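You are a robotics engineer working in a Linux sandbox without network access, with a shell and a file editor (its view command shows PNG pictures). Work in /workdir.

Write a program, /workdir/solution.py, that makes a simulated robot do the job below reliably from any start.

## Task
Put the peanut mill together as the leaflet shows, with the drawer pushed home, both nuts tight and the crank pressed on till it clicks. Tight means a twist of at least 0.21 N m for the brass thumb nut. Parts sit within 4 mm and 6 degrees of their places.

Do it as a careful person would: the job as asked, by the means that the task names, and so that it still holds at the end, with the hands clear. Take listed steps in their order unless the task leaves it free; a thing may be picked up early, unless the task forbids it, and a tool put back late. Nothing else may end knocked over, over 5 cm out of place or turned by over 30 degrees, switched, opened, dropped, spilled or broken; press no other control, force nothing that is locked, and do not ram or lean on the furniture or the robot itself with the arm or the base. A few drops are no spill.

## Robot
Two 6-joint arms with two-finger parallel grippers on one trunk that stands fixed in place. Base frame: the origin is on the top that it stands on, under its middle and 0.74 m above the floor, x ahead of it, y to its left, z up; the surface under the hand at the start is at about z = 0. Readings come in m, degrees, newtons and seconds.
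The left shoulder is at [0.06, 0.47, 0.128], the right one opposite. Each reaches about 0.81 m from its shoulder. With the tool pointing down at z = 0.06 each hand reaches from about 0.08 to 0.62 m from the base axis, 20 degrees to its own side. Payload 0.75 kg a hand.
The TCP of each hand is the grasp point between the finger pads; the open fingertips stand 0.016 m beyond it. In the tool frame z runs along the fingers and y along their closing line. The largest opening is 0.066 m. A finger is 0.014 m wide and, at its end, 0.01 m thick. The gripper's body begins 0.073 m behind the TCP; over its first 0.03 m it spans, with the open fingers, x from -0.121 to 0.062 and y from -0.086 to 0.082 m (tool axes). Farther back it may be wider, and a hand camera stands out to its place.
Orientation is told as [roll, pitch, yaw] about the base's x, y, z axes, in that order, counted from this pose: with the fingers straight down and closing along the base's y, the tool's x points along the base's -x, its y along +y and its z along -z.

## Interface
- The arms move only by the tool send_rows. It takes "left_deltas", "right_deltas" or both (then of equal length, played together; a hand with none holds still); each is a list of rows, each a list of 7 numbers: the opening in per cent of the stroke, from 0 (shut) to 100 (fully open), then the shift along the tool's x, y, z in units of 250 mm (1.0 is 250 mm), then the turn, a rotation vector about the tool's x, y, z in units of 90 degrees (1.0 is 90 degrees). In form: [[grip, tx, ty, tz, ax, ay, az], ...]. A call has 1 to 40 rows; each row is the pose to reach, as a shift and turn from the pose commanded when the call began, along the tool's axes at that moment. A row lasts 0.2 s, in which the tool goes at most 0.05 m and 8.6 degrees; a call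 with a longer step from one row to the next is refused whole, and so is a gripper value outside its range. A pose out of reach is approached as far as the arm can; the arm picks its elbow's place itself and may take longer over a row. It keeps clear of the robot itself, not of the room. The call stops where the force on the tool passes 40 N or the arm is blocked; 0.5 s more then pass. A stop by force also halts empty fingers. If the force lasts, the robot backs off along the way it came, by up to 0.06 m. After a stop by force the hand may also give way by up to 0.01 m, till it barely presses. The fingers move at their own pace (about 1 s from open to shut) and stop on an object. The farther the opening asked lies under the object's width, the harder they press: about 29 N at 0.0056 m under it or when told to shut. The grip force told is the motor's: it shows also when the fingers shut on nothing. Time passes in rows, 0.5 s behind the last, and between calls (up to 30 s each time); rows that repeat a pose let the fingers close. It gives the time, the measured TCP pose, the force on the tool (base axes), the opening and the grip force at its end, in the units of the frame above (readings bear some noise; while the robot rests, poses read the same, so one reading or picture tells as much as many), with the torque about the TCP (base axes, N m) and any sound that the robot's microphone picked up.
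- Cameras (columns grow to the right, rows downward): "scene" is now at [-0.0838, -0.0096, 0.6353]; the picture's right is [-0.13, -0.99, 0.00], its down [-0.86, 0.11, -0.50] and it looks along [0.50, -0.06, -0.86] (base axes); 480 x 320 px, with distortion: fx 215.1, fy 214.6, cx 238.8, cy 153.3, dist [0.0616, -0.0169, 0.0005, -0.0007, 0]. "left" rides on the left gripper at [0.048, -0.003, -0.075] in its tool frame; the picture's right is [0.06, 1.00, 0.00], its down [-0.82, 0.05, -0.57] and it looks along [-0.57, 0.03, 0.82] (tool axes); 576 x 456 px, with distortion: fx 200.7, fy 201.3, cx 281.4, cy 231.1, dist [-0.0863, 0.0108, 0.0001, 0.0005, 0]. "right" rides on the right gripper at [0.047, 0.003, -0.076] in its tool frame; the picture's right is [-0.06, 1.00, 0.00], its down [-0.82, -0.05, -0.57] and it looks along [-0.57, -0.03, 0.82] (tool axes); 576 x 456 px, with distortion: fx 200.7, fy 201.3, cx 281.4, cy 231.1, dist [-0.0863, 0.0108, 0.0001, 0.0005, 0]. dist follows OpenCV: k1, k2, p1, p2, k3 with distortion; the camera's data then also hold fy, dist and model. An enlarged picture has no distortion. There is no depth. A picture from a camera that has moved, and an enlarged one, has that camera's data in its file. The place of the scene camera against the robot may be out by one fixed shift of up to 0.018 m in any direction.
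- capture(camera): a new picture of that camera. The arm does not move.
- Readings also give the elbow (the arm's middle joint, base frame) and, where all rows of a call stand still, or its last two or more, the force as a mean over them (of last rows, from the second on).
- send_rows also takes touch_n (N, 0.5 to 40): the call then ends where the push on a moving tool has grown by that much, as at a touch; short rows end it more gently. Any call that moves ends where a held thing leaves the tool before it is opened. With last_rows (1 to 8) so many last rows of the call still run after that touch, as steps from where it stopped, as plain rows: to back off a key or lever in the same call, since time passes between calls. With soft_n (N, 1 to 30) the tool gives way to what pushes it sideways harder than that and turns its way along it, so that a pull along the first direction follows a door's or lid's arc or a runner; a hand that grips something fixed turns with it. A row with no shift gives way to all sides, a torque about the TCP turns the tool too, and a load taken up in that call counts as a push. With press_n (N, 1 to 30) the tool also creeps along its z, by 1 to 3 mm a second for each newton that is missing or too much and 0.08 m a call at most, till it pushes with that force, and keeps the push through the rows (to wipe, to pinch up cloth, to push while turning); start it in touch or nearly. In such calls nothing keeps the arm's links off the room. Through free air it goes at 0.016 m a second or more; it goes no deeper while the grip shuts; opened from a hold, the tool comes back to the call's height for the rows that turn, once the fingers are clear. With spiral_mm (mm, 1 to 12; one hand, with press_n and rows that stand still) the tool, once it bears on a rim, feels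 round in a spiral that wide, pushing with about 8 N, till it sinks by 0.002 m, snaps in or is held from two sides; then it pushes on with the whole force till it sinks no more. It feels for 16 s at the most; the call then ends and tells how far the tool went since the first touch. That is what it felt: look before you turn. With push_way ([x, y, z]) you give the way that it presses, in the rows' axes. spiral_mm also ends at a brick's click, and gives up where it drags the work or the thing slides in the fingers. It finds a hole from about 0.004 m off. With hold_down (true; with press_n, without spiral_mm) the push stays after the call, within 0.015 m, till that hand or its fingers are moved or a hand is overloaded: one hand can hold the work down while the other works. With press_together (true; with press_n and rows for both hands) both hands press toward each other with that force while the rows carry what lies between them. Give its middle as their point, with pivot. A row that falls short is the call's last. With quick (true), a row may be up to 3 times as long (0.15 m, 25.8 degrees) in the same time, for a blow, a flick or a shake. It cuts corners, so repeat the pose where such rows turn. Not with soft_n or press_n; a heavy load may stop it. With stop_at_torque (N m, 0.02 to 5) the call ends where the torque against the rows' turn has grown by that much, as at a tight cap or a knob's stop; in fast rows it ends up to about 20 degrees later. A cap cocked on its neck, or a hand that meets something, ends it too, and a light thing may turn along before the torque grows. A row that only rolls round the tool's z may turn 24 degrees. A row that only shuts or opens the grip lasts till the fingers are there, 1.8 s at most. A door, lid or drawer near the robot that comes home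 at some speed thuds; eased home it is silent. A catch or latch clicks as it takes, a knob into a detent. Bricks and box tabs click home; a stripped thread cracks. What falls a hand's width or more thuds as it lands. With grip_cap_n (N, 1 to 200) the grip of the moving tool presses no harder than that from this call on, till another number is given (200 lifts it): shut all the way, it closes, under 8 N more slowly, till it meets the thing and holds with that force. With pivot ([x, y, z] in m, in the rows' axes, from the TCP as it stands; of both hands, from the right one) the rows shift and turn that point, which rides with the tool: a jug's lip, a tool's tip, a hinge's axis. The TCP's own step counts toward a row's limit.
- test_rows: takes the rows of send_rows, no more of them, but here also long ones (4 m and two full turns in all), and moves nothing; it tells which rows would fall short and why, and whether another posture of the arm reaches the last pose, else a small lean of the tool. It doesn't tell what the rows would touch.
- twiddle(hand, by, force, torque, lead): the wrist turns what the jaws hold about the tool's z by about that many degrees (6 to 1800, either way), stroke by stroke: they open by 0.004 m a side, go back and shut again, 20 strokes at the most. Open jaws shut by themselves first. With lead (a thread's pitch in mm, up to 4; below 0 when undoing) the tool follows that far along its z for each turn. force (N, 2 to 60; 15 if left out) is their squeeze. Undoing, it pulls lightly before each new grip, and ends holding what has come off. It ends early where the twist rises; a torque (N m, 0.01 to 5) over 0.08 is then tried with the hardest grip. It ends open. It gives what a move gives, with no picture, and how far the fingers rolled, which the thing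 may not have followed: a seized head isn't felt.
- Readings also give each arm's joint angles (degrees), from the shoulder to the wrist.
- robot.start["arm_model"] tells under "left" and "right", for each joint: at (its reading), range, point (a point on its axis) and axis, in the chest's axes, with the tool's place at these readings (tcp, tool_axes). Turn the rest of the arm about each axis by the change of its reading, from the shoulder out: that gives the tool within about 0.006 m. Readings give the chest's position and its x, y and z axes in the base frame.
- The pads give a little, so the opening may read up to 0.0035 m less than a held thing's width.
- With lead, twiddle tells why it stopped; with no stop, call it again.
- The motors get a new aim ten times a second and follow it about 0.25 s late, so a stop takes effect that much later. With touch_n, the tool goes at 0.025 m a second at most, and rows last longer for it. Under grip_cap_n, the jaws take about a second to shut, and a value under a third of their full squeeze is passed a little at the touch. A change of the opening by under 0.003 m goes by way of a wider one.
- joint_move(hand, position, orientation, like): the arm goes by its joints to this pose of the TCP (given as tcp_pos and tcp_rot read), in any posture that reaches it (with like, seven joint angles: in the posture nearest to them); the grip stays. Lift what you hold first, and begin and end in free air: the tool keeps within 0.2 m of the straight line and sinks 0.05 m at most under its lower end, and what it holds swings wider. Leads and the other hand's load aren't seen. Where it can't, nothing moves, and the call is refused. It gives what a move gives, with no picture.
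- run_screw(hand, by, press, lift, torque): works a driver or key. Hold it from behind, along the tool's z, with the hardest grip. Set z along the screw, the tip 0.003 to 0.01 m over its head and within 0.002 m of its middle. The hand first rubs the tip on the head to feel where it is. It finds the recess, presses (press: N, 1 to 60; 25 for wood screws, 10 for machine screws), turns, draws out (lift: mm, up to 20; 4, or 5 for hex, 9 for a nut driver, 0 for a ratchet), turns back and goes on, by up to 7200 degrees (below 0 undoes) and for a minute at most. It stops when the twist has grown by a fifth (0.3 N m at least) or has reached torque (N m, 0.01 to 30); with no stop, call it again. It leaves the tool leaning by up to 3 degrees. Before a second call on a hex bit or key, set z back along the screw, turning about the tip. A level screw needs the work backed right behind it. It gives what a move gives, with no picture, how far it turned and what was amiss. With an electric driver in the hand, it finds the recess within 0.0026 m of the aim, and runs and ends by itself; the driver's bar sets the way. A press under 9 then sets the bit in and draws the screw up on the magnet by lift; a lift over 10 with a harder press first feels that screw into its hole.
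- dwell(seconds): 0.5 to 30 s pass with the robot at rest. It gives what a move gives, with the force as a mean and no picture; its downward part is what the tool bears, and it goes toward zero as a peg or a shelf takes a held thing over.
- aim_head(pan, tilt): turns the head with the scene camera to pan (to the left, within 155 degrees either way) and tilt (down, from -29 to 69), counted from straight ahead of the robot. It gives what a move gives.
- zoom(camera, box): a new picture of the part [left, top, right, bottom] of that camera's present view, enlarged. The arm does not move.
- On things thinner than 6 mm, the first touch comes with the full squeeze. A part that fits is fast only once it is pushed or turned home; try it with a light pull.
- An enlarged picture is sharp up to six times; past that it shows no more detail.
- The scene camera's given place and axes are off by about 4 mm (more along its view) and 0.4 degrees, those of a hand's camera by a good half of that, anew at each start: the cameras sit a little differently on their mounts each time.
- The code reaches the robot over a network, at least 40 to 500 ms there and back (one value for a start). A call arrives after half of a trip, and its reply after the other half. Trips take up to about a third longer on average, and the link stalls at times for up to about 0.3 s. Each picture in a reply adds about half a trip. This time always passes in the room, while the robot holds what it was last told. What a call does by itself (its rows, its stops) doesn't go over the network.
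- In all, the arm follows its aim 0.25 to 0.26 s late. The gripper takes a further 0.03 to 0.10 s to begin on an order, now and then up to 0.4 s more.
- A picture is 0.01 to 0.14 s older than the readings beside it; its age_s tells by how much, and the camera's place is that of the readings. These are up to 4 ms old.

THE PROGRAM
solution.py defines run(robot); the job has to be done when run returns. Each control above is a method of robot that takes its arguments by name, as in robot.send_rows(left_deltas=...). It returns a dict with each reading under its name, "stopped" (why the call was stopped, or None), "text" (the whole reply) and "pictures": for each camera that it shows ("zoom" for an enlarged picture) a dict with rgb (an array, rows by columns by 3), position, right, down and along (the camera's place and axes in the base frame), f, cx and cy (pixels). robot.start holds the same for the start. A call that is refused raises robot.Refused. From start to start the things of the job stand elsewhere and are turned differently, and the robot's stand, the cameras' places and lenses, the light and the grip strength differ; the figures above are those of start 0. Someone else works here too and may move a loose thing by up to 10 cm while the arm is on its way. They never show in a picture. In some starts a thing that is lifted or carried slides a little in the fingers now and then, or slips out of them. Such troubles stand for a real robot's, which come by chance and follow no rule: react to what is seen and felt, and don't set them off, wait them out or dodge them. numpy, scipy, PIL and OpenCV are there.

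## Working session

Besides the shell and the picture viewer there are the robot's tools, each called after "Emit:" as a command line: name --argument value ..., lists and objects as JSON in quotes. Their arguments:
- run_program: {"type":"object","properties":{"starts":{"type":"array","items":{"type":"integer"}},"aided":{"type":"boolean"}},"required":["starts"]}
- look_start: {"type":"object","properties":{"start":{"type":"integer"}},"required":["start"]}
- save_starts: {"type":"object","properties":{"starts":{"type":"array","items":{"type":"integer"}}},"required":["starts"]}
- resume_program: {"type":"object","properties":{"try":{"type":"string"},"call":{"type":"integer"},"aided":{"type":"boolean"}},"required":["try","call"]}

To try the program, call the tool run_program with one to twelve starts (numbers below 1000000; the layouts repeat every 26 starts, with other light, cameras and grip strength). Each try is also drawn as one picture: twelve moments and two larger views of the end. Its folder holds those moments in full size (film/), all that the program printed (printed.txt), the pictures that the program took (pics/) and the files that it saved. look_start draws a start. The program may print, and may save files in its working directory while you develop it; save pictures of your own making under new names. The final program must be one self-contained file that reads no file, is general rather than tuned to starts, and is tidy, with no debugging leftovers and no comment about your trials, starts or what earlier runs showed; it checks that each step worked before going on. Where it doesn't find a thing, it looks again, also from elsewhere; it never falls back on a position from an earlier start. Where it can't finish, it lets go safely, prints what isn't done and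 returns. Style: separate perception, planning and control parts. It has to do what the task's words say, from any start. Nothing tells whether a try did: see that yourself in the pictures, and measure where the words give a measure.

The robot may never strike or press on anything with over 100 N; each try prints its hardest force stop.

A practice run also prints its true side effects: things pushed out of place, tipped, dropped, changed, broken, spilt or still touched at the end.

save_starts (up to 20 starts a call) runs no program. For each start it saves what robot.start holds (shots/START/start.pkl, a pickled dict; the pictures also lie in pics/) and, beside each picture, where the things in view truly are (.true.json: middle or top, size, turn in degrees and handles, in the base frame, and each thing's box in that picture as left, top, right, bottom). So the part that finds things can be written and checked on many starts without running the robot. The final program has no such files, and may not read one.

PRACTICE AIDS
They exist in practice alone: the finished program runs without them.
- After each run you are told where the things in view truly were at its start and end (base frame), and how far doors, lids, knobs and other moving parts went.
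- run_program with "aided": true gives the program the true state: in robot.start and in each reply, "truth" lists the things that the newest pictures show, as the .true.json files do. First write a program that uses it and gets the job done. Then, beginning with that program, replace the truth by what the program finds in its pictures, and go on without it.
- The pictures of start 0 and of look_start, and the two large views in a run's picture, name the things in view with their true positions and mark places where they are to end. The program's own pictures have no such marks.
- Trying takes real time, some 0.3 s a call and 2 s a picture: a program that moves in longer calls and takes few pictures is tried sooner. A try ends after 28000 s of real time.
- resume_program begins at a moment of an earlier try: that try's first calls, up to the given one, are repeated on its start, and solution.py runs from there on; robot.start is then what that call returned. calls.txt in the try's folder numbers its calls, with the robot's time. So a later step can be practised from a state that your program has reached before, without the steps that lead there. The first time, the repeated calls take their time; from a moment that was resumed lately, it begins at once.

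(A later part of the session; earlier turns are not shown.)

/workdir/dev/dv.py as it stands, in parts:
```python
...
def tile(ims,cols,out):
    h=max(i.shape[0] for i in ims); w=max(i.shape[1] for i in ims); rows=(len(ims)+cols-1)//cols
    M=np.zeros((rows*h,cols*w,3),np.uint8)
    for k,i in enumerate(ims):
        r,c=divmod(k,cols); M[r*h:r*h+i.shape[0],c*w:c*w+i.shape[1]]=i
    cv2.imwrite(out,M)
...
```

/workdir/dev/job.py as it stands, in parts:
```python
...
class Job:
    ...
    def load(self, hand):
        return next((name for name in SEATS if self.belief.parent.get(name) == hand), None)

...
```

Emit:
run_program --starts '[31,36,38,52,53,54,55,56,57,58,59,60]' --aided true

```text
start 31: the program ran to its end; ended at 980 s after 300 calls; force stops 0; side effects: none; picture: runs/040_start31/film.png
truly, at the start (base frame, m): peanut mill body middle [0.207, 0.044, 0.063], turned -82.0 degrees; mill drawer middle [0.173, 0.281, 0.027], turned -87.0 degrees; grinding ring middle [0.067, -0.161, 0.015], turned -91.0 degrees; grinding spindle middle [0.161, -0.313, 0.063], turned -91.0 degrees; mill hopper middle [0.263, -0.225, 0.032], turned -91.0 degrees; hopper cover middle [0.164, -0.193, 0.017], turned -91.0 degrees; brass thumb nut middle [0.054, 0.306, 0.013], turned -87.0 degrees; brass thumb nut middle [0.058, 0.242, 0.013], turned -87.0 degrees; mill crank middle [0.072, -0.278, 0.031], turned -91.0 degrees; large pastry sheet middle [0.444, -0.42, 0.016]; peanut mill leaflet middle [0.494, 0.076, 0.133], turned -85.0 degrees; blue pastry board middle [0.48, -0.42, 0.008], turned -90.0 degrees; mill parts tray middle [0.163, -0.233, 0.017], turned -91.0 degrees; drawer tray middle [0.141, 0.279, 0.007], turned -87.0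 degrees
truly, at the end (base frame, m): peanut mill body middle [0.207, 0.044, 0.063], turned -82.0 degrees; mill drawer middle [0.195, 0.043, 0.037], turned -82.0 degrees; grinding ring middle [0.217, 0.044, 0.085], turned -17.0 degrees; grinding spindle middle [0.218, 0.045, 0.135], turned -154.0 degrees; mill hopper middle [0.218, 0.046, 0.124], turned -82.0 degrees; hopper cover middle [0.218, 0.046, 0.158], turned -14.0 degrees; brass thumb nut middle [0.229, -0.036, 0.11], turned -26.0 degrees; brass thumb nut middle [0.205, 0.126, 0.11], turned -154.0 degrees; mill crank middle [0.223, 0.01, 0.207], turned -81.0 degrees; finished pastry roll middle [0.465, 0.44, 0.014], turned -87.0 degrees; large pastry sheet middle [0.444, -0.42, 0.016]; small brown tray middle [0.495, 0.44, 0.011], turned -90.0 degrees; blue pastry board middle [0.48, -0.42, 0.008], turned -90.0 degrees; mill parts tray middle [0.163, -0.233, 0.017], turned -91.0 degrees; drawer tray middle [0.141, 0.279, 0.007], turned -87.0 degrees; finished pastry roll middle [0.523, 0.44, 0.014], turned -94.0 degrees
The mill is put together.

start 36: the program ran to its end; ended at 1019 s after 282 calls; force stops 0; side effects: none; picture: runs/040_start36/film.png
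truly, at the start (base frame, m): peanut mill body middle [0.233, 0.058, 0.063], turned -105.0 degrees; mill drawer middle [0.163, 0.283, 0.027], turned -88.0 degrees; grinding ring middle [0.045, -0.159, 0.015], turned -92.0 degrees; grinding spindle middle [0.137, -0.313, 0.063], turned -92.0 degrees; mill hopper middle [0.241, -0.227, 0.032], turned -92.0 degrees; hopper cover middle [0.142, -0.193, 0.017], turned -92.0 degrees; brass thumb nut middle [0.045, 0.312, 0.013], turned -88.0 degrees; brass thumb nut middle [0.047, 0.248, 0.013], turned -88.0 degrees; mill crank middle [0.048, -0.276, 0.031], turned -92.0 degrees; peanut mill leaflet middle [0.504, 0.041, 0.133], turned -93.0 degrees; large pastry sheet middle [0.444, -0.42, 0.016]; mill parts tray middle [0.14, -0.233, 0.017], turned -92.0 degrees; blue pastry board middle [0.48, -0.42, 0.008], turned -90.0 degrees; drawer tray middle [0.131, 0.282, 0.007], turned -88.0 degrees
truly, at the end (base frame, m): peanut mill body middle [0.233, 0.058, 0.063], turned -105.0 degrees; mill drawer middle [0.221, 0.063, 0.037], turned -105.0 degrees; grinding ring middle [0.242, 0.056, 0.085], turned -22.0 degrees; grinding spindle middle [0.242, 0.055, 0.135], turned 158.0 degrees; mill hopper middle [0.242, 0.056, 0.124], turned -105.0 degrees; hopper cover middle [0.241, 0.055, 0.158], turned -21.0 degrees; brass thumb nut middle [0.221, -0.024, 0.11], turned 118.0 degrees; brass thumb nut middle [0.264, 0.135, 0.11], turned 177.0 degrees; mill crank middle [0.232, 0.019, 0.206], turned -104.0 degrees; large pastry sheet middle [0.444, -0.42, 0.016]; finished pastry roll middle [0.464, 0.44, 0.014], turned -87.0 degrees; blue pastry board middle [0.48, -0.42, 0.008], turned -90.0 degrees; small brown tray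 middle [0.495, 0.44, 0.011], turned -90.0 degrees; drawer tray middle [0.131, 0.282, 0.007], turned -88.0 degrees; mill parts tray middle [0.14, -0.233, 0.017], turned -92.0 degrees; finished pastry roll middle [0.522, 0.44, 0.014], turned -94.0 degrees
The mill is put together.

start 38: the program ran to its end; ended at 1064 s after 285 calls; force stops 0; side effects: none; picture: runs/040_start38/film.png
truly, at the start (base frame, m): peanut mill body middle [0.219, 0.062, 0.063], turned -100.0 degrees; mill drawer middle [0.177, 0.317, 0.027], turned -80.0 degrees; grinding ring middle [0.044, -0.16, 0.015], turned -86.0 degrees; grinding spindle middle [0.151, -0.303, 0.063], turned -86.0 degrees; mill hopper middle [0.245, -0.207, 0.032], turned -86.0 degrees; hopper cover middle [0.143, -0.184, 0.017], turned -86.0 degrees; brass thumb nut middle [0.056, 0.328, 0.013], turned -80.0 degrees; brass thumb nut middle [0.068, 0.265, 0.013], turned -80.0 degrees; mill crank middle [0.059, -0.277, 0.031], turned -86.0 degrees; peanut mill leaflet middle [0.508, -0.039, 0.133], turned -95.0 degrees; large pastry sheet middle [0.444, -0.42, 0.016]; mill parts tray middle [0.146, -0.224, 0.017], turned -86.0 degrees; blue pastry board middle [0.48, -0.42, 0.008], turned -90.0 degrees; drawer tray middle [0.146, 0.311, 0.007], turned -80.0 degrees
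truly, at the end (base frame, m): peanut mill body middle [0.219, 0.062, 0.063], turned -100.0 degrees; mill drawer middle [0.207, 0.065, 0.037], turned -100.0 degrees; grinding ring middle [0.229, 0.06, 0.085], turned -14.0 degrees; grinding spindle middle [0.229, 0.06, 0.135], turned -149.0 degrees; mill hopper middle [0.229, 0.06, 0.124], turned -100.0 degrees; hopper cover middle [0.229, 0.061, 0.158], turned -13.0 degrees; brass thumb nut middle [0.216, -0.021, 0.11], turned -104.0 degrees; brass thumb nut middle [0.243, 0.141, 0.11], turned 135.0 degrees; mill crank middle [0.223, 0.025, 0.207], turned -99.0 degrees; large pastry sheet middle [0.444, -0.42, 0.016]; finished pastry roll middle [0.465, 0.44, 0.014], turned -87.0 degrees; drawer tray middle [0.146, 0.311, 0.007], turned -80.0 degrees; blue pastry board middle [0.48, -0.42, 0.008], turned -90.0 degrees; small brown tray middle [0.495, 0.44, 0.011], turned -90.0 degrees; finished pastry roll middle [0.523, 0.44, 0.014], turned -94.0 degrees; mill parts tray middle [0.146, -0.224, 0.017], turned -86.0 degrees
The mill is put together.

start 52: the program ran to its end; ended at 912 s after 280 calls; force stops 0; side effects: none; picture: runs/040_start52/film.png
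truly, at the start (base frame, m): peanut mill body middle [0.223, 0.069, 0.063], turned -90.0 degrees; mill drawer middle [0.256, 0.291, 0.027], turned -88.0 degrees; grinding ring middle [0.053, -0.169, 0.015], turned -88.0 degrees; grinding spindle middle [0.157, -0.315, 0.063], turned -88.0 degrees; mill hopper middle [0.253, -0.221, 0.032], turned -88.0 degrees; hopper cover middle [0.152, -0.195, 0.017], turned -88.0 degrees; brass thumb nut middle [0.138, 0.319, 0.013], turned -88.0 degrees; brass thumb nut middle [0.14, 0.255, 0.013], turned -88.0 degrees; mill crank middle [0.065, -0.286, 0.031], turned -88.0 degrees; large pastry sheet middle [0.444, -0.42, 0.016]; peanut mill leaflet middle [0.507, -0.04, 0.133], turned -92.0 degrees; blue pastry board middle [0.48, -0.42, 0.008], turned -90.0 degrees; mill parts tray middle [0.153, -0.235, 0.017], turned -88.0 degrees; drawer tray middle [0.224, 0.289, 0.007], turned -88.0 degrees
truly, at the end (base frame, m): peanut mill body middle [0.223, 0.068, 0.063], turned -90.0 degrees; mill drawer middle [0.21, 0.07, 0.037], turned -90.0 degrees; grinding ring middle [0.233, 0.068, 0.085], turned -15.0 degrees; grinding spindle middle [0.233, 0.068, 0.135], turned -166.0 degrees; mill hopper middle [0.234, 0.07, 0.124], turned -90.0 degrees; hopper cover middle [0.233, 0.068, 0.158], turned -17.0 degrees; brass thumb nut middle [0.232, -0.014, 0.11], turned 102.0 degrees; brass thumb nut middle [0.233, 0.15, 0.11], turned -167.0 degrees; mill crank middle [0.233, 0.031, 0.206], turned -90.0 degrees; drawer tray middle [0.224, 0.29, 0.007], turned -88.0 degrees; large pastry sheet middle [0.444, -0.42, 0.016]; finished pastry roll middle [0.465, 0.44, 0.014], turned -87.0 degrees; blue pastry board middle [0.48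, -0.42, 0.008], turned -90.0 degrees; mill parts tray middle [0.153, -0.235, 0.017], turned -88.0 degrees; small brown tray middle [0.495, 0.44, 0.011], turned -90.0 degrees; finished pastry roll middle [0.523, 0.44, 0.014], turned -94.0 degrees
The mill is put together.

start 53: the program ran to its end; ended at 956 s after 293 calls; force stops 0; side effects: none; picture: runs/040_start53/film.png
truly, at the start (base frame, m): peanut mill body middle [0.236, 0.06, 0.063], turned -77.0 degrees; mill drawer middle [0.214, 0.291, 0.027], turned -85.0 degrees; grinding ring middle [0.067, -0.158, 0.015], turned -98.0 degrees; grinding spindle middle [0.144, -0.32, 0.063], turned -98.0 degrees; mill hopper middle [0.255, -0.244, 0.032], turned -98.0 degrees; hopper cover middle [0.16, -0.201, 0.017], turned -98.0 degrees; brass thumb nut middle [0.095, 0.313, 0.013], turned -85.0 degrees; brass thumb nut middle [0.1, 0.249, 0.013], turned -85.0 degrees; mill crank middle [0.06, -0.275, 0.031], turned -98.0 degrees; peanut mill leaflet middle [0.453, 0.084, 0.133], turned -90.0 degrees; mill parts tray middle [0.155, -0.241, 0.017], turned -98.0 degrees; large pastry sheet middle [0.444, -0.42, 0.016]; drawer tray middle [0.182, 0.288, 0.007], turned -85.0 degrees; blue pastry board middle [0.48, -0.42, 0.008], turned -90.0 degrees
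truly, at the end (base frame, m): peanut mill body middle [0.235, 0.059, 0.063], turned -77.0 degrees; mill drawer middle [0.224, 0.055, 0.037], turned -77.0 degrees; grinding ring middle [0.245, 0.062, 0.085], turned -27.0 degrees; grinding spindle middle [0.245, 0.061, 0.135], turned 32.0 degrees; mill hopper middle [0.246, 0.062, 0.124], turned -77.0 degrees; hopper cover middle [0.244, 0.061, 0.158], turned -28.0 degrees; brass thumb nut middle [0.264, -0.018, 0.11], turned 103.0 degrees; brass thumb nut middle [0.227, 0.142, 0.11], turned 145.0 degrees; mill crank middle [0.253, 0.026, 0.206], turned -76.0 degrees; large pastry sheet middle [0.444, -0.42, 0.016]; finished pastry roll middle [0.465, 0.44, 0.014], turned -87.0 degrees; drawer tray middle [0.182, 0.288, 0.007], turned -85.0 degrees; mill parts tray middle [0.155, -0.24, 0.017], turned -98.0 degrees; blue pastry board middle [0.48, -0.42, 0.008], turned -90.0 degrees; small brown tray middle [0.495, 0.44, 0.011], turned -90.0 degrees; finished pastry roll middle [0.523, 0.44, 0.014], turned -94.0 degrees
The mill is put together.

start 54: the program ran to its end; ended at 1049 s after 300 calls; force stops 0; side effects: none; picture: runs/040_start54/film.png
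truly, at the start (base frame, m): peanut mill body middle [0.244, 0.037, 0.063], turned -99.0 degrees; mill drawer middle [0.15, 0.311, 0.027], turned -86.0 degrees; grinding ring middle [0.052, -0.17, 0.015], turned -90.0 degrees; grinding spindle middle [0.15, -0.32, 0.063], turned -90.0 degrees; mill hopper middle [0.25, -0.23, 0.032], turned -90.0 degrees; hopper cover middle [0.15, -0.2, 0.017], turned -90.0 degrees; brass thumb nut middle [0.031, 0.335, 0.013], turned -86.0 degrees; brass thumb nut middle [0.036, 0.271, 0.013], turned -86.0 degrees; mill crank middle [0.06, -0.287, 0.031], turned -90.0 degrees; peanut mill leaflet middle [0.513, 0.0, 0.133], turned -94.0 degrees; large pastry sheet middle [0.444, -0.42, 0.016]; blue pastry board middle [0.48, -0.42, 0.008], turned -90.0 degrees; mill parts tray middle [0.15, -0.24, 0.017], turned -90.0 degrees; drawer tray middle [0.118, 0.308, 0.007], turned -86.0 degrees
truly, at the end (base frame, m): peanut mill body middle [0.244, 0.037, 0.063], turned -99.0 degrees; mill drawer middle [0.232, 0.041, 0.037], turned -99.0 degrees; grinding ring middle [0.254, 0.036, 0.085], turned -15.0 degrees; grinding spindle middle [0.253, 0.035, 0.135], turned 40.0 degrees; mill hopper middle [0.254, 0.035, 0.124], turned -99.0 degrees; hopper cover middle [0.253, 0.035, 0.158], turned -21.0 degrees; brass thumb nut middle [0.241, -0.045, 0.11], turned 40.0 degrees; brass thumb nut middle [0.267, 0.117, 0.11], turned -174.0 degrees; mill crank middle [0.247, -0.001, 0.206], turned -98.0 degrees; large pastry sheet middle [0.444, -0.42, 0.016]; finished pastry roll middle [0.465, 0.44, 0.014], turned -87.0 degrees; blue pastry board middle [0.48, -0.42, 0.008], turned -90.0 degrees; mill parts tray middle [0.15, -0.24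, 0.017], turned -90.0 degrees; small brown tray middle [0.495, 0.44, 0.011], turned -90.0 degrees; drawer tray middle [0.118, 0.308, 0.007], turned -86.0 degrees; finished pastry roll middle [0.523, 0.44, 0.014], turned -94.0 degrees
The mill is put together.

start 55: the program ran to its end; ended at 949 s after 293 calls; force stops 0; side effects: none; picture: runs/040_start55/film.png
truly, at the start (base frame, m): peanut mill body middle [0.226, 0.03, 0.063], turned -95.0 degrees; mill drawer middle [0.129, 0.293, 0.027], turned -90.0 degrees; grinding ring middle [0.052, -0.17, 0.015], turned -90.0 degrees; grinding spindle middle [0.15, -0.32, 0.063], turned -90.0 degrees; mill hopper middle [0.25, -0.23, 0.032], turned -90.0 degrees; hopper cover middle [0.15, -0.2, 0.017], turned -90.0 degrees; brass thumb nut middle [0.012, 0.324, 0.013], turned -90.0 degrees; brass thumb nut middle [0.012, 0.26, 0.013], turned -90.0 degrees; mill crank middle [0.06, -0.287, 0.031], turned -90.0 degrees; mill parts tray middle [0.15, -0.24, 0.017], turned -90.0 degrees; finished pastry roll middle [0.465, 0.44, 0.014], turned -87.0 degrees; small brown tray middle [0.495, 0.44, 0.011], turned -90.0 degrees; finished pastry roll middle [0.523, 0.44, 0.014], turned -94.0 degrees; large pastry sheet middle [0.444, -0.42, 0.016]; peanut mill leaflet middle [0.506, 0.03, 0.133], turned -85.0 degrees; blue pastry board middle [0.48, -0.42, 0.008], turned -90.0 degrees
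truly, at the end (base frame, m): peanut mill body middle [0.226, 0.03, 0.063], turned -95.0 degrees; mill drawer middle [0.214, 0.033, 0.037], turned -95.0 degrees; grinding ring middle [0.235, 0.029, 0.085], turned -29.0 degrees; mill hopper middle [0.237, 0.029, 0.124], turned -95.0 degrees; hopper cover middle [0.236, 0.03, 0.158], turned -19.0 degrees; brass thumb nut middle [0.229, -0.052, 0.11], turned 116.0 degrees; brass thumb nut middle [0.243, 0.111, 0.11], turned -171.0 degrees; mill crank middle [0.233, -0.006, 0.207], turned -94.0 degrees; large pastry sheet middle [0.444, -0.42, 0.016]; finished pastry roll middle [0.465, 0.44, 0.014], turned -87.0 degrees; blue pastry board middle [0.48, -0.42, 0.008], turned -90.0 degrees; mill parts tray middle [0.15, -0.24, 0.017], turned -90.0 degrees; small brown tray middle [0.495, 0.44, 0.011], turned -90.0 degrees; finished pastry roll middle [0.523, 0.44, 0.014], turned -94.0 degrees; drawer tray middle [0.097, 0.293, 0.007], turned -90.0 degrees
The mill is put together.

start 56: the program ran to its end; ended at 958 s after 289 calls; force stops 0; side effects: none; picture: runs/040_start56/film.png
truly, at the start (base frame, m): peanut mill body middle [0.223, 0.073, 0.063], turned -93.0 degrees; mill drawer middle [0.244, 0.319, 0.027], turned -84.0 degrees; grinding ring middle [0.06, -0.163, 0.015], turned -87.0 degrees; grinding spindle middle [0.165, -0.309, 0.063], turned -87.0 degrees; mill hopper middle [0.261, -0.214, 0.032], turned -87.0 degrees; hopper cover middle [0.159, -0.189, 0.017], turned -87.0 degrees; brass thumb nut middle [0.124, 0.338, 0.013], turned -84.0 degrees; brass thumb nut middle [0.131, 0.275, 0.013], turned -84.0 degrees; mill crank middle [0.073, -0.28, 0.031],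 turned -87.0 degrees; peanut mill leaflet middle [0.508, 0.047, 0.133], turned -94.0 degrees; mill parts tray middle [0.161, -0.229, 0.017], turned -87.0 degrees; large pastry sheet middle [0.444, -0.42, 0.016]; blue pastry board middle [0.48, -0.42, 0.008], turned -90.0 degrees; drawer tray middle [0.212, 0.316, 0.007], turned -84.0 degrees
truly, at the end (base frame, m): peanut mill body middle [0.223, 0.073, 0.063], turned -93.0 degrees; mill drawer middle [0.211, 0.075, 0.037], turned -93.0 degrees; grinding ring middle [0.233, 0.072, 0.085], turned -15.0 degrees; grinding spindle middle [0.233, 0.072, 0.135], turned -151.0 degrees; mill hopper middle [0.234, 0.074, 0.124], turned -93.0 degrees; hopper cover middle [0.234, 0.072, 0.158], turned -15.0 degrees; brass thumb nut middle [0.23, -0.009, 0.11], turned 80.0 degrees; brass thumb nut middle [0.237, 0.155, 0.11], turned -148.0 degrees; mill crank middle [0.233, 0.036, 0.206], turned -91.0 degrees; drawer tray middle [0.212, 0.316, 0.007], turned -84.0 degrees; large pastry sheet middle [0.444, -0.42, 0.016]; finished pastry roll middle [0.465, 0.44, 0.014], turned -87.0 degrees; blue pastry board middle [0.48, -0.42, 0.008], turned -90.0 degrees; mill parts tray middle [0.161, -0.229, 0.017], turned -87.0 degrees; small brown tray middle [0.495, 0.44, 0.011], turned -90.0 degrees; finished pastry roll middle [0.523, 0.44, 0.014], turned -94.0 degrees
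The mill is put together.

start 57: the program ran to its end; ended at 997 s after 306 calls; force stops 0; side effects: none; picture: runs/040_start57/film.png
truly, at the start (base frame, m): peanut mill body middle [0.207, 0.044, 0.063], turned -82.0 degrees; mill drawer middle [0.173, 0.281, 0.027], turned -87.0 degrees; grinding ring middle [0.067, -0.161, 0.015], turned -91.0 degrees; grinding spindle middle [0.161, -0.313, 0.063], turned -91.0 degrees; mill hopper middle [0.263, -0.225, 0.032], turned -91.0 degrees; hopper cover middle [0.164, -0.193, 0.017], turned -91.0 degrees; brass thumb nut middle [0.054, 0.306, 0.013], turned -87.0 degrees; brass thumb nut middle [0.058, 0.242, 0.013], turned -87.0 degrees; mill crank middle [0.072, -0.278, 0.031], turned -91.0 degrees; finished pastry roll middle [0.465, 0.44, 0.014], turned -87.0 degrees; mill parts tray middle [0.163, -0.233, 0.017], turned -91.0 degrees; small brown tray middle [0.495, 0.44, 0.011], turned -90.0 degrees; finished pastry roll middle [0.523, 0.44, 0.014], turned -94.0 degrees; drawer tray middle [0.141, 0.279, 0.007], turned -87.0 degrees; large pastry sheet middle [0.444, -0.42, 0.016]; blue pastry board middle [0.48, -0.42, 0.008], turned -90.0 degrees
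truly, at the end (base frame, m): peanut mill body middle [0.207, 0.044, 0.063], turned -82.0 degrees; mill drawer middle [0.195, 0.043, 0.037], turned -82.0 degrees; grinding ring middle [0.218, 0.045, 0.085], turned -18.0 degrees; mill hopper middle [0.217, 0.044, 0.124], turned -82.0 degrees; hopper cover middle [0.217, 0.045, 0.158], turned 162.0 degrees; brass thumb nut middle [0.229, -0.036, 0.11], turned 72.0 degrees; brass thumb nut middle [0.205, 0.126, 0.11], turned -151.0 degrees; mill crank middle [0.222, 0.008, 0.206], turned -82.0 degrees; finished pastry roll middle [0.465, 0.44, 0.014], turned -87.0 degrees; large pastry sheet middle [0.444, -0.42, 0.016]; small brown tray middle [0.495, 0.44, 0.011], turned -90.0 degrees; mill parts tray middle [0.163, -0.233, 0.017], turned -91.0 degrees; blue pastry board middle [0.48, -0.42, 0.008], turned -90.0 degrees; finished pastry roll middle [0.523, 0.44, 0.014], turned -94.0 degrees; drawer tray middle [0.141, 0.279, 0.007], turned -87.0 degrees; peanut mill leaflet middle [0.494, 0.076, 0.133], turned -85.0 degrees
The mill is put together.

start 58: the program ran to its end; ended at 1090 s after 304 calls; force stops 0; side effects: none; picture: runs/040_start58/film.png
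truly, at the start (base frame, m): peanut mill body middle [0.234, 0.06, 0.063], turned -99.0 degrees; mill drawer middle [0.262, 0.312, 0.027], turned -86.0 degrees; grinding ring middle [0.036, -0.164, 0.015], turned -88.0 degrees; grinding spindle middle [0.14, -0.31, 0.063], turned -88.0 degrees; mill hopper middle [0.237, -0.216, 0.032], turned -88.0 degrees; hopper cover middle [0.136, -0.19, 0.017], turned -88.0 degrees; brass thumb nut middle [0.143, 0.335, 0.013], turned -86.0 degrees; brass thumb nut middle [0.148, 0.272, 0.013], turned -86.0 degrees; mill crank middle [0.049, -0.28, 0.031], turned -88.0 degrees; peanut mill leaflet middle [0.523, 0.06, 0.133], turned -92.0 degrees; large pastry sheet middle [0.444, -0.42, 0.016]; mill parts tray middle [0.137, -0.23, 0.017], turned -88.0 degrees; blue pastry board middle [0.48, -0.42, 0.008], turned -90.0 degrees; drawer tray middle [0.23, 0.31, 0.007], turned -86.0 degrees
truly, at the end (base frame, m): peanut mill body middle [0.234, 0.06, 0.063], turned -99.0 degrees; mill drawer middle [0.222, 0.063, 0.037], turned -99.0 degrees; grinding ring middle [0.244, 0.059, 0.085], turned -16.0 degrees; grinding spindle middle [0.244, 0.058, 0.135], turned 165.0 degrees; mill hopper middle [0.244, 0.058, 0.124], turned -99.0 degrees; hopper cover middle [0.243, 0.059, 0.158], turned -15.0 degrees; brass thumb nut middle [0.231, -0.023, 0.11], turned 10.0 degrees; brass thumb nut middle [0.258, 0.139, 0.11], turned -154.0 degrees; mill crank middle [0.238, 0.023, 0.207], turned -98.0 degrees; drawer tray middle [0.231, 0.31, 0.007], turned -86.0 degrees; large pastry sheet middle [0.444, -0.42, 0.016]; finished pastry roll middle [0.465, 0.44, 0.014], turned -87.0 degrees; blue pastry board middle [0.48, -0.42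, 0.008], turned -90.0 degrees; small brown tray middle [0.495, 0.44, 0.011], turned -90.0 degrees; finished pastry roll middle [0.523, 0.44, 0.014], turned -94.0 degrees; mill parts tray middle [0.137, -0.23, 0.017], turned -88.0 degrees
The mill is put together.

start 59: the program ran to its end; ended at 1537 s after 470 calls; force stops 0; side effects: none; picture: runs/040_start59/film.png
truly, at the start (base frame, m): peanut mill body middle [0.238, 0.037, 0.063], turned -100.0 degrees; mill drawer middle [0.261, 0.286, 0.027], turned -95.0 degrees; grinding ring middle [0.052, -0.17, 0.015], turned -90.0 degrees; grinding spindle middle [0.15, -0.32, 0.063], turned -90.0 degrees; mill hopper middle [0.25, -0.23, 0.032], turned -90.0 degrees; hopper cover middle [0.15, -0.2, 0.017], turned -90.0 degrees; brass thumb nut middle [0.148, 0.329, 0.013], turned -95.0 degrees; brass thumb nut middle [0.142, 0.265, 0.013], turned -95.0 degrees; mill crank middle [0.06, -0.287, 0.031], turned -90.0 degrees; finished pastry roll middle [0.465, 0.44, 0.014], turned -87.0 degrees; large pastry sheet middle [0.444, -0.42, 0.016]; mill parts tray middle [0.15, -0.24, 0.017], turned -90.0 degrees; small brown tray middle [0.495, 0.44, 0.011], turned -90.0 degrees; drawer tray middle [0.229, 0.289, 0.007], turned -95.0 degrees; blue pastry board middle [0.48, -0.42, 0.008], turned -90.0 degrees; finished pastry roll middle [0.523, 0.44, 0.014], turned -94.0 degrees
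truly, at the end (base frame, m): peanut mill body middle [0.238, 0.036, 0.063], turned -100.0 degrees; mill drawer middle [0.226, 0.04, 0.037], turned -100.0 degrees; grinding ring middle [0.248, 0.034, 0.085], turned -20.0 degrees; grinding spindle middle [0.248, 0.034, 0.135], turned 39.0 degrees; mill hopper middle [0.249, 0.034, 0.124], turned -100.0 degrees; hopper cover middle [0.248, 0.035, 0.158], turned -24.0 degrees; brass thumb nut middle [0.233, -0.046, 0.11], turned 48.0 degrees; brass thumb nut middle [0.262, 0.115, 0.11], turned 177.0 degrees; mill crank middle [0.044, -0.303, 0.018], turned -125.0 degrees; drawer tray middle [0.229, 0.289, 0.007], turned -95.0 degrees; large pastry sheet middle [0.444, -0.42, 0.016]; finished pastry roll middle [0.465, 0.44, 0.014], turned -87.0 degrees; blue pastry board middle [0.48, -0.42, 0.008], turned -90.0 degrees; mill parts tray middle [0.15, -0.24, 0.017], turned -90.0 degrees; small brown tray middle [0.495, 0.44, 0.011], turned -90.0 degrees; finished pastry roll middle [0.523, 0.44, 0.014], turned -94.0 degrees
Stopped, because the crank is not to be seen. Not fitted: crank

start 60: the program ran to its end; ended at 992 s after 282 calls; force stops 0; side effects: none; picture: runs/040_start60/film.png
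truly, at the start (base frame, m): peanut mill body middle [0.241, 0.064, 0.063], turned -96.0 degrees; mill drawer middle [0.128, 0.303, 0.027], turned -88.0 degrees; grinding ring middle [0.07, -0.163, 0.015], turned -85.0 degrees; grinding spindle middle [0.18, -0.304, 0.063], turned -85.0 degrees; mill hopper middle [0.272, -0.206, 0.032], turned -85.0 degrees; hopper cover middle [0.17, -0.184, 0.017], turned -85.0 degrees; brass thumb nut middle [0.01, 0.33, 0.013], turned -88.0 degrees; brass thumb nut middle [0.012, 0.266, 0.013], turned -88.0 degrees; mill crank middle [0.087, -0.279, 0.031], turned -85.0 degrees; peanut mill leaflet middle [0.513, 0.001, 0.133], turned -92.0 degrees; mill parts tray middle [0.173, -0.224, 0.017], turned -85.0 degrees; large pastry sheet middle [0.444, -0.42, 0.016]; blue pastry board middle [0.48, -0.42, 0.008], turned -90.0 degrees; drawer tray middle [0.096, 0.302, 0.007], turned -88.0 degrees
truly, at the end (base frame, m): peanut mill body middle [0.241, 0.064, 0.063], turned -96.0 degrees; mill drawer middle [0.229, 0.066, 0.037], turned -96.0 degrees; grinding ring middle [0.252, 0.063, 0.085], turned -14.0 degrees; grinding spindle middle [0.251, 0.062, 0.135], turned -135.0 degrees; mill hopper middle [0.25, 0.064, 0.124], turned -96.0 degrees; hopper cover middle [0.251, 0.063, 0.158], turned -14.0 degrees; brass thumb nut middle [0.242, -0.019, 0.11], turned 114.0 degrees; brass thumb nut middle [0.26, 0.144, 0.11], turned -170.0 degrees; mill crank middle [0.248, 0.026, 0.207], turned -95.0 degrees; large pastry sheet middle [0.444, -0.42, 0.016]; finished pastry roll middle [0.465, 0.44, 0.014], turned -87.0 degrees; mill parts tray middle [0.173, -0.224, 0.017], turned -85.0 degrees; blue pastry board middle [0.48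, -0.42, 0.008], turned -90.0 degrees; small brown tray middle [0.495, 0.44, 0.011], turned -90.0 degrees; drawer tray middle [0.096, 0.302, 0.007], turned -88.0 degrees; finished pastry roll middle [0.523, 0.44, 0.014], turned -94.0 degrees
The mill is put together.
```

```bash
cd /workdir; grep -a '!!!\|apart\|righting\|out of reach\|put_back' runs/040_*/log.txt | grep -av "trouble in \(stack\|fit_crank\|fit_nut\)" | cut -c1-190 | sed 's/runs.040_//; s/.log.txt//' | head -50; n=$(grep -a 'checkpoint.*fit_crank' runs/040_start59/log.txt | head -1 | cut -d' ' -f1 | tr -d '['); ./lg 040_start59 $n $((n+32)) 200 | grep -av "body OK\|checkpoint\|right hopper\|right cover"
```

```text
start31:[191 622s] !!! trouble in lift : the far nut is not where it was
start31:[191 622s] !!! trouble in hand_over : the far nut is not where it was
start36:[277 1012s] !!! trouble in check_seated : the crank does not sit in its place
start54:[164 571s] !!! trouble in lift : the far nut is not where it was
start54:[164 571s] !!! trouble in hand_over : the far nut is not where it was
start54:[264 948s] !!! trouble in lift : the right arm was stopped: stopped in row 8 (right hand): the held thing left the tool; the commanded pose is now the measured one
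start54:[264 948s] !!! trouble in press_crank : the right arm was stopped: stopped in row 8 (right hand): the held thing left the tool; the commanded pose is now the measure
start54:[275 978s]  apart crank [  59. -286.   31.] 0.74/2 0.52/22
start55:[103 275s] !!! trouble in lift : the hopper is not where it was
start56:[132 386s] !!! trouble in lift : the near nut is not where it was
start56:[132 386s] !!! trouble in hand_over : the near nut is not where it was
start57:[235 812s] !!! trouble in lift : the right arm was stopped: stopped in row 7 (right hand): the held thing left the tool; the commanded pose is now the measured one
start57:[246 839s]  apart cover [ 166. -191.   16.] 0.83/0 0.83/0 0.83/0 0.83/0 0.83/0 0.83/0 0.83/0 0.82/0 0.82/0
start58:[143 455s] !!! trouble in lift : the near nut is not where it was
start58:[143 455s] !!! trouble in hand_over : the near nut is not where it was
start59:[264 875s] !!! trouble in press_crank : the right arm was stopped: stopped in row 10 (right hand): the held thing left the tool; the commanded pose is now the measur
start59:[284 950s]  apart crank [241.  -2. 205.] 0.26/3 0.24/2 0.24/3
start59:[288 965s]  apart crank [  33. -295.   31.] 0.40/4
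start59:[291 970s]  apart crank [  15. -261.   30.] 0.23/13
start59:[297 987s]  apart crank [104. 388.  31.] 0.12/2 0.07/3
start59:[297 987s] !!! trouble in recover : the crank is not to be seen
start59:[317 1063s]  apart crank [241.  -2. 205.] 0.26/2 0.25/3 0.24/2
start59:[321 1076s]  apart crank [  34. -297.   32.] 0.42/4
start59:[324 1081s]  apart crank [  15. -261.   30.] 0.21/14
start59:[330 1098s]  apart crank [103. 388.  30.] 0.12/7
start59:[333 1103s]  apart crank [116. 415.  32.] 0.30/1
start59:[333 1103s] !!! trouble in recover : the crank is not to be seen
start59:[353 1172s]  apart crank [241.  -2. 205.] 0.27/2 0.23/3 0.22/2
start59:[357 1187s]  apart crank [  33. -295.   31.] 0.42/20
start59:[360 1192s]  apart crank [  15. -262.   31.] 0.23/10
start59:[366 1209s]  apart crank [103. 388.  30.] 0.17/3
start59:[369 1215s]  apart crank [116. 415.  32.] 0.29/1
start59:[369 1215s] !!! trouble in recover : the crank is not to be seen
start59:[389 1284s]  apart crank [241.  -2. 205.] 0.27/3 0.24/2 0.24/2
start59:[393 1299s]  apart crank [  33. -297.   32.] 0.50/17
start59:[396 1304s]  apart crank [  15. -261.   30.] 0.24/17
start59:[402 1320s]  apart crank [126. 435.  31.] 0.28/12 0.21/6
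start59:[402 1320s] !!! trouble in recover : the crank is not to be seen
start59:[422 1388s]  apart crank [241.  -2. 205.] 0.27/2 0.25/2 0.24/3
start59:[426 1401s]  apart crank [  33. -295.   31.] 0.47/16
start59:[429 1406s]  apart crank [  15. -261.   30.] 0.21/11
start59:[435 1422s]  apart crank [103. 388.  31.] 0.30/3 0.09/1
start59:[435 1422s] !!! trouble in recover : the crank is not to be seen
start59:[455 1495s]  apart crank [241.  -2. 205.] 0.26/3 0.26/2 0.22/2
start59:[459 1508s]  apart crank [  33. -295.   31.] 0.40/3
start59:[462 1513s]  apart crank [  15. -262.   31.] 0.20/16
start59:[468 1530s]  apart crank [103. 388.  31.] 0.19/4 0.11/3
start59:[468 1530s] !!! trouble in recover : the crank is not to be seen
[255 848s] --- press_crank ['right', 'crank']
[255 848s] --- lift ['right', 'crank']
[256 856s] move r 354.8 to [58 -269 87] err [3.9 0 -0.4] [0.8 -0.8 0] F [3 4 1] gap 49.8
[257 857s] move r 18.0 to [58 -269 69] err [0.8 0.8 1.1] [0.3 0.3 -0.5] F [0 0 3] gap 49.8
[258 857s] see right crank OK 0.62/168 0.65/169 moved [-0.9 1.3 1.6] [0.1 0 -0.1] in mill [-135.8 -314.9 5.4] [-0.1 -0.1 10]
[259 862s] move r 17.9 to [58 -262 53] err [0.4 -0.6 1.5] [0.2 -0.1 -0.1] F [0 0 2] gap 49.8
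[260 862s] see right crank OK 0.66/151 0.66/151 moved [0 -0.1 0] [0 0 -0] in mill [-135.8 -314.8 5.5] [-0.1 -0.1 10]
[261 868s] move r T 28.8 to [58 -253 27] err [0.3 -0.7 -0.4] [-0.4 0.1 0.3] F [-1 -1 2] gap 49.8
[262 869s] grip r 0 gap 25.2 force 32.9
[263 872s] move r 30.0 to [58 -254 56] err [0.4 -0.8 -1.6] [-0.3 0.2 -0.1] F [0 2 -4] gap 25.2 [-135.4 -315.6 33.9] [-0.4 0.1 9.9]
[264 875s] send_rows {} stopped in row 10 (right hand): the held thing left the tool; the commanded pose is now the measured one 
[264 875s] move r 394.8 to [248 31 251] err [-189.4 -282.1 -102.3] [0 0 10.2] F [1 2 2] gap 0.0 [-136.1 -312.1 127.7] [0 0 10.2]
[264 875s] !!! trouble in press_crank : the right arm was stopped: stopped in row 10 (right hand): the held thing left the tool; the commanded pose is now the measured one
[264 875s] !!! trouble in fit_crank : the right arm was stopped: stopped in row 10 (right hand): the held thing left the tool; the commanded pose is now the measured one
[265 875s] truth {'name': 'mill crank', 'centre': [0.044, -0.303, 0.018], 'yaw': -125.0, 'tilt': 81, 'foot_top_z': [-0.003, 0.039]}
[266 877s] grip r 12 gap 12.1 force 0.0
[267 878s] move r 30.0 to [59 -262 176] err [-3.2 0.4 0.3] [-0.4 0 -0.7] F [1 1 -3] gap 12.1
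[268 882s] move r 275.9 to [300 -360 258] err [-0.5 0.6 -1.6] [1.1 1.2 0.3] F [-3 -1 -3] gap 12.1
[269 884s] move r 16.4 to [300 -360 240] err [-0.1 -0.3 1.2] [0 -0.4 0.3] F [4 1 2] gap 12.1
[269 884s] --- survey ['crank']
[274 919s] move l 206.5 to [200 220 268] err [0.6 -5.8 1.5] [0.4 -0.9 0.2] F [-3 4 -4] gap 43.6
[275 920s] move l 20.4 to [200 220 250] err [-0.4 0.6 0.1] [-0.2 -0.4 -0.3] F [2 -4 3] gap 43.6
[277 932s] move l 205.4 to [300 400 258] err [-4.6 2.4 -1] [-1.1 0.4 0] F [-4 0 -4] gap 43.6
[278 933s] move l 17.7 to [300 400 240] err [1.1 0 0] [0 -0.1 -0.3] F [1 0 2] gap 43.6
[279 936s] move r 173.5 to [200 -220 268] err [0 1.3 -0] [-0.1 -0.3 -0.1] F [-1 -2 -3] gap 12.1
[280 938s] move r 18.0 to [200 -220 250] err [-0.5 -0.2 1.3] [0.3 -0.3 0.1] F [2 4 3] gap 12.1
[282 948s] move r 172.5 to [300 -360 258] err [-1.2 -1.2 -1.4] [0.3 0.4 0.1] F [-2 0 -2] gap 12.1
[283 950s] move r 16.6 to [300 -360 240] err [0.8 -0.3 0.7] [0.1 0 -0.3] F [3 0 2] gap 12.1
[283 950s] --- inspect_mill ['crank']
[284 950s] apart crank [241 -2 205] 0.26/3 0.24/2 0.24/3
[284 950s] --- inspect ['crank']
[286 963s] move r 287.2 to [29 -272 208] err [-2.1 0.7 1.6] [0.6 -1.1 0.2] F [2 -2 -2] gap 12.1
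[287 965s] move r 19.7 to [29 -272 190] err [1.3 0.3 0.9] [0 0 -0] F [-2 1 2] gap 12.1
```

```bash
cd /workdir; ls runs/040_start59/v28*.jpg runs/040_start59/v27*.jpg; ls runs/040_start59/pics | sed -n '95,110p' | tr '\n' ' '; cat > /tmp/a7.py <<'E'
import sys; sys.path.insert(0,"/workdir/dev"); from off import *
ims=[cv2.resize(load('040_start59',c)[1].rgb[:,:,::-1],(720,540)) for c in (271,281,288,258)]
tile(ims,2)
E
python3 /tmp/a7.py; grep -a "held thing left" runs/0*/log.txt | grep -av trouble | cut -c1-100
```

```text
runs/040_start59/v270.jpg
171_zoom.json 171_zoom.png 199_zoom.json 199_zoom.png 202_zoom.json 202_zoom.png 204_zoom.json 204_zoom.png 209_zoom.json 209_zoom.png 212_zoom.json 212_zoom.png 224_zoom.json 224_zoom.png 226_zoom.json 226_zoom.png runs/014_start0/log.txt:[91 302s]     send_rows {} stopped in row 7 (right hand): the held thing lef
runs/014_start0/log.txt:<run_path>.Trouble: the right arm was stopped: stopped in row 7 (right hand)
runs/026_start3/log.txt:[54 163s]     send_rows {} stopped in row 7 (right hand): the held thing lef
runs/026_start3/log.txt:[241 812s]     send_rows {} stopped in row 9 (right hand): the held thing le
runs/026_start3/log.txt:[267 868s]     send_rows {} stopped in row 1 (right hand): the held thing le
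runs/029_start10/log.txt:[263 911s]     send_rows {} stopped in row 9 (right hand): the held thing l
runs/029_start32/log.txt:[26 93s]     send_rows {} stopped in row 1 (left hand): the held thing left
runs/033_start6/log.txt:[91 235s]     send_rows {} stopped in row 7 (right hand): the held thing lef
runs/033_start6/log.txt:[140 349s]     send_rows {} stopped in row 2 (left hand): the held thing lef
runs/037_start32/log.txt:[180 599s]     send_rows {} stopped in row 8 (left hand): the held thing le
runs/040_start54/log.txt:[264 948s]     send_rows {} stopped in row 8 (right hand): the held thing l
runs/040_start57/log.txt:[235 812s]     send_rows {} stopped in row 7 (right hand): the held thing l
runs/040_start59/log.txt:[264 875s]     send_rows {} stopped in row 10 (right hand): the held thing ls: cannot access 'runs/040_start59/v28*.jpg': No such file or directory
```

View /tmp/m.png

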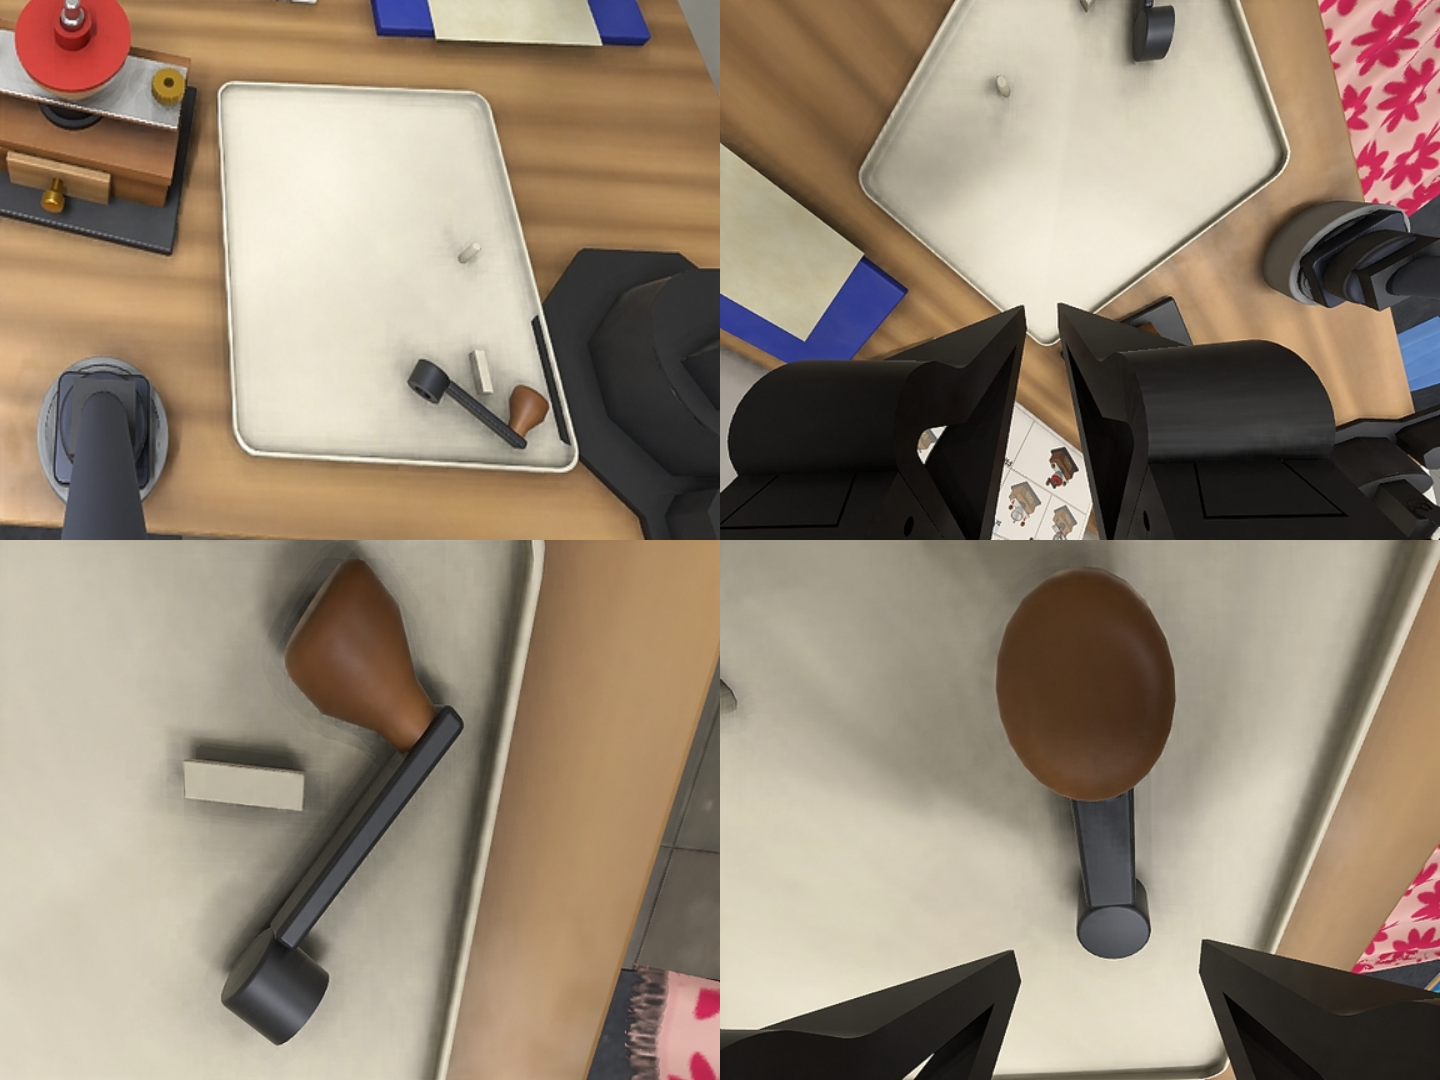

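```bash
cd /workdir; ls; wc -l dev/*.py; ls runs | tail -20
```

```text
dev
dev_bak1
dev_bak2
dev_bak3
dev_bak4
dev_bak5
dev_bak6
lg
mont.py
pics
runs
shots
solution.py
start0
   171 dev/arm.py
    36 dev/base0.py
   104 dev/belief.py
    13 dev/build.py
    42 dev/bundle.py
    27 dev/cal_body.py
    34 dev/cal_dr.py
    47 dev/cal_fing.py
    42 dev/cal_parts.py
    43 dev/calib.py
   135 dev/devtail.py
    67 dev/dry.py
    56 dev/dv.py
   260 dev/edges.py
    15 dev/fake.py
    85 dev/geo.py
    21 dev/head.py
   505 dev/job.py
    58 dev/kin.py
    35 dev/link.py
    49 dev/mat.py
    35 dev/off.py
   139 dev/parts.py
   199 dev/plan.py
   126 dev/search.py
    93 dev/shapes.py
   131 dev/sight.py
   143 dev/solids.py
     2 dev/sub.py
    15 dev/t_search.py
    22 dev/trial_topple.py
  2750 total
037_start33
037_start34
037_start35
037_start36
037_start37
037_start38
038_start0
039_start38
040_start31
040_start36
040_start38
040_start52
040_start53
040_start54
040_start55
040_start56
040_start57
040_start58
040_start59
040_start60
```

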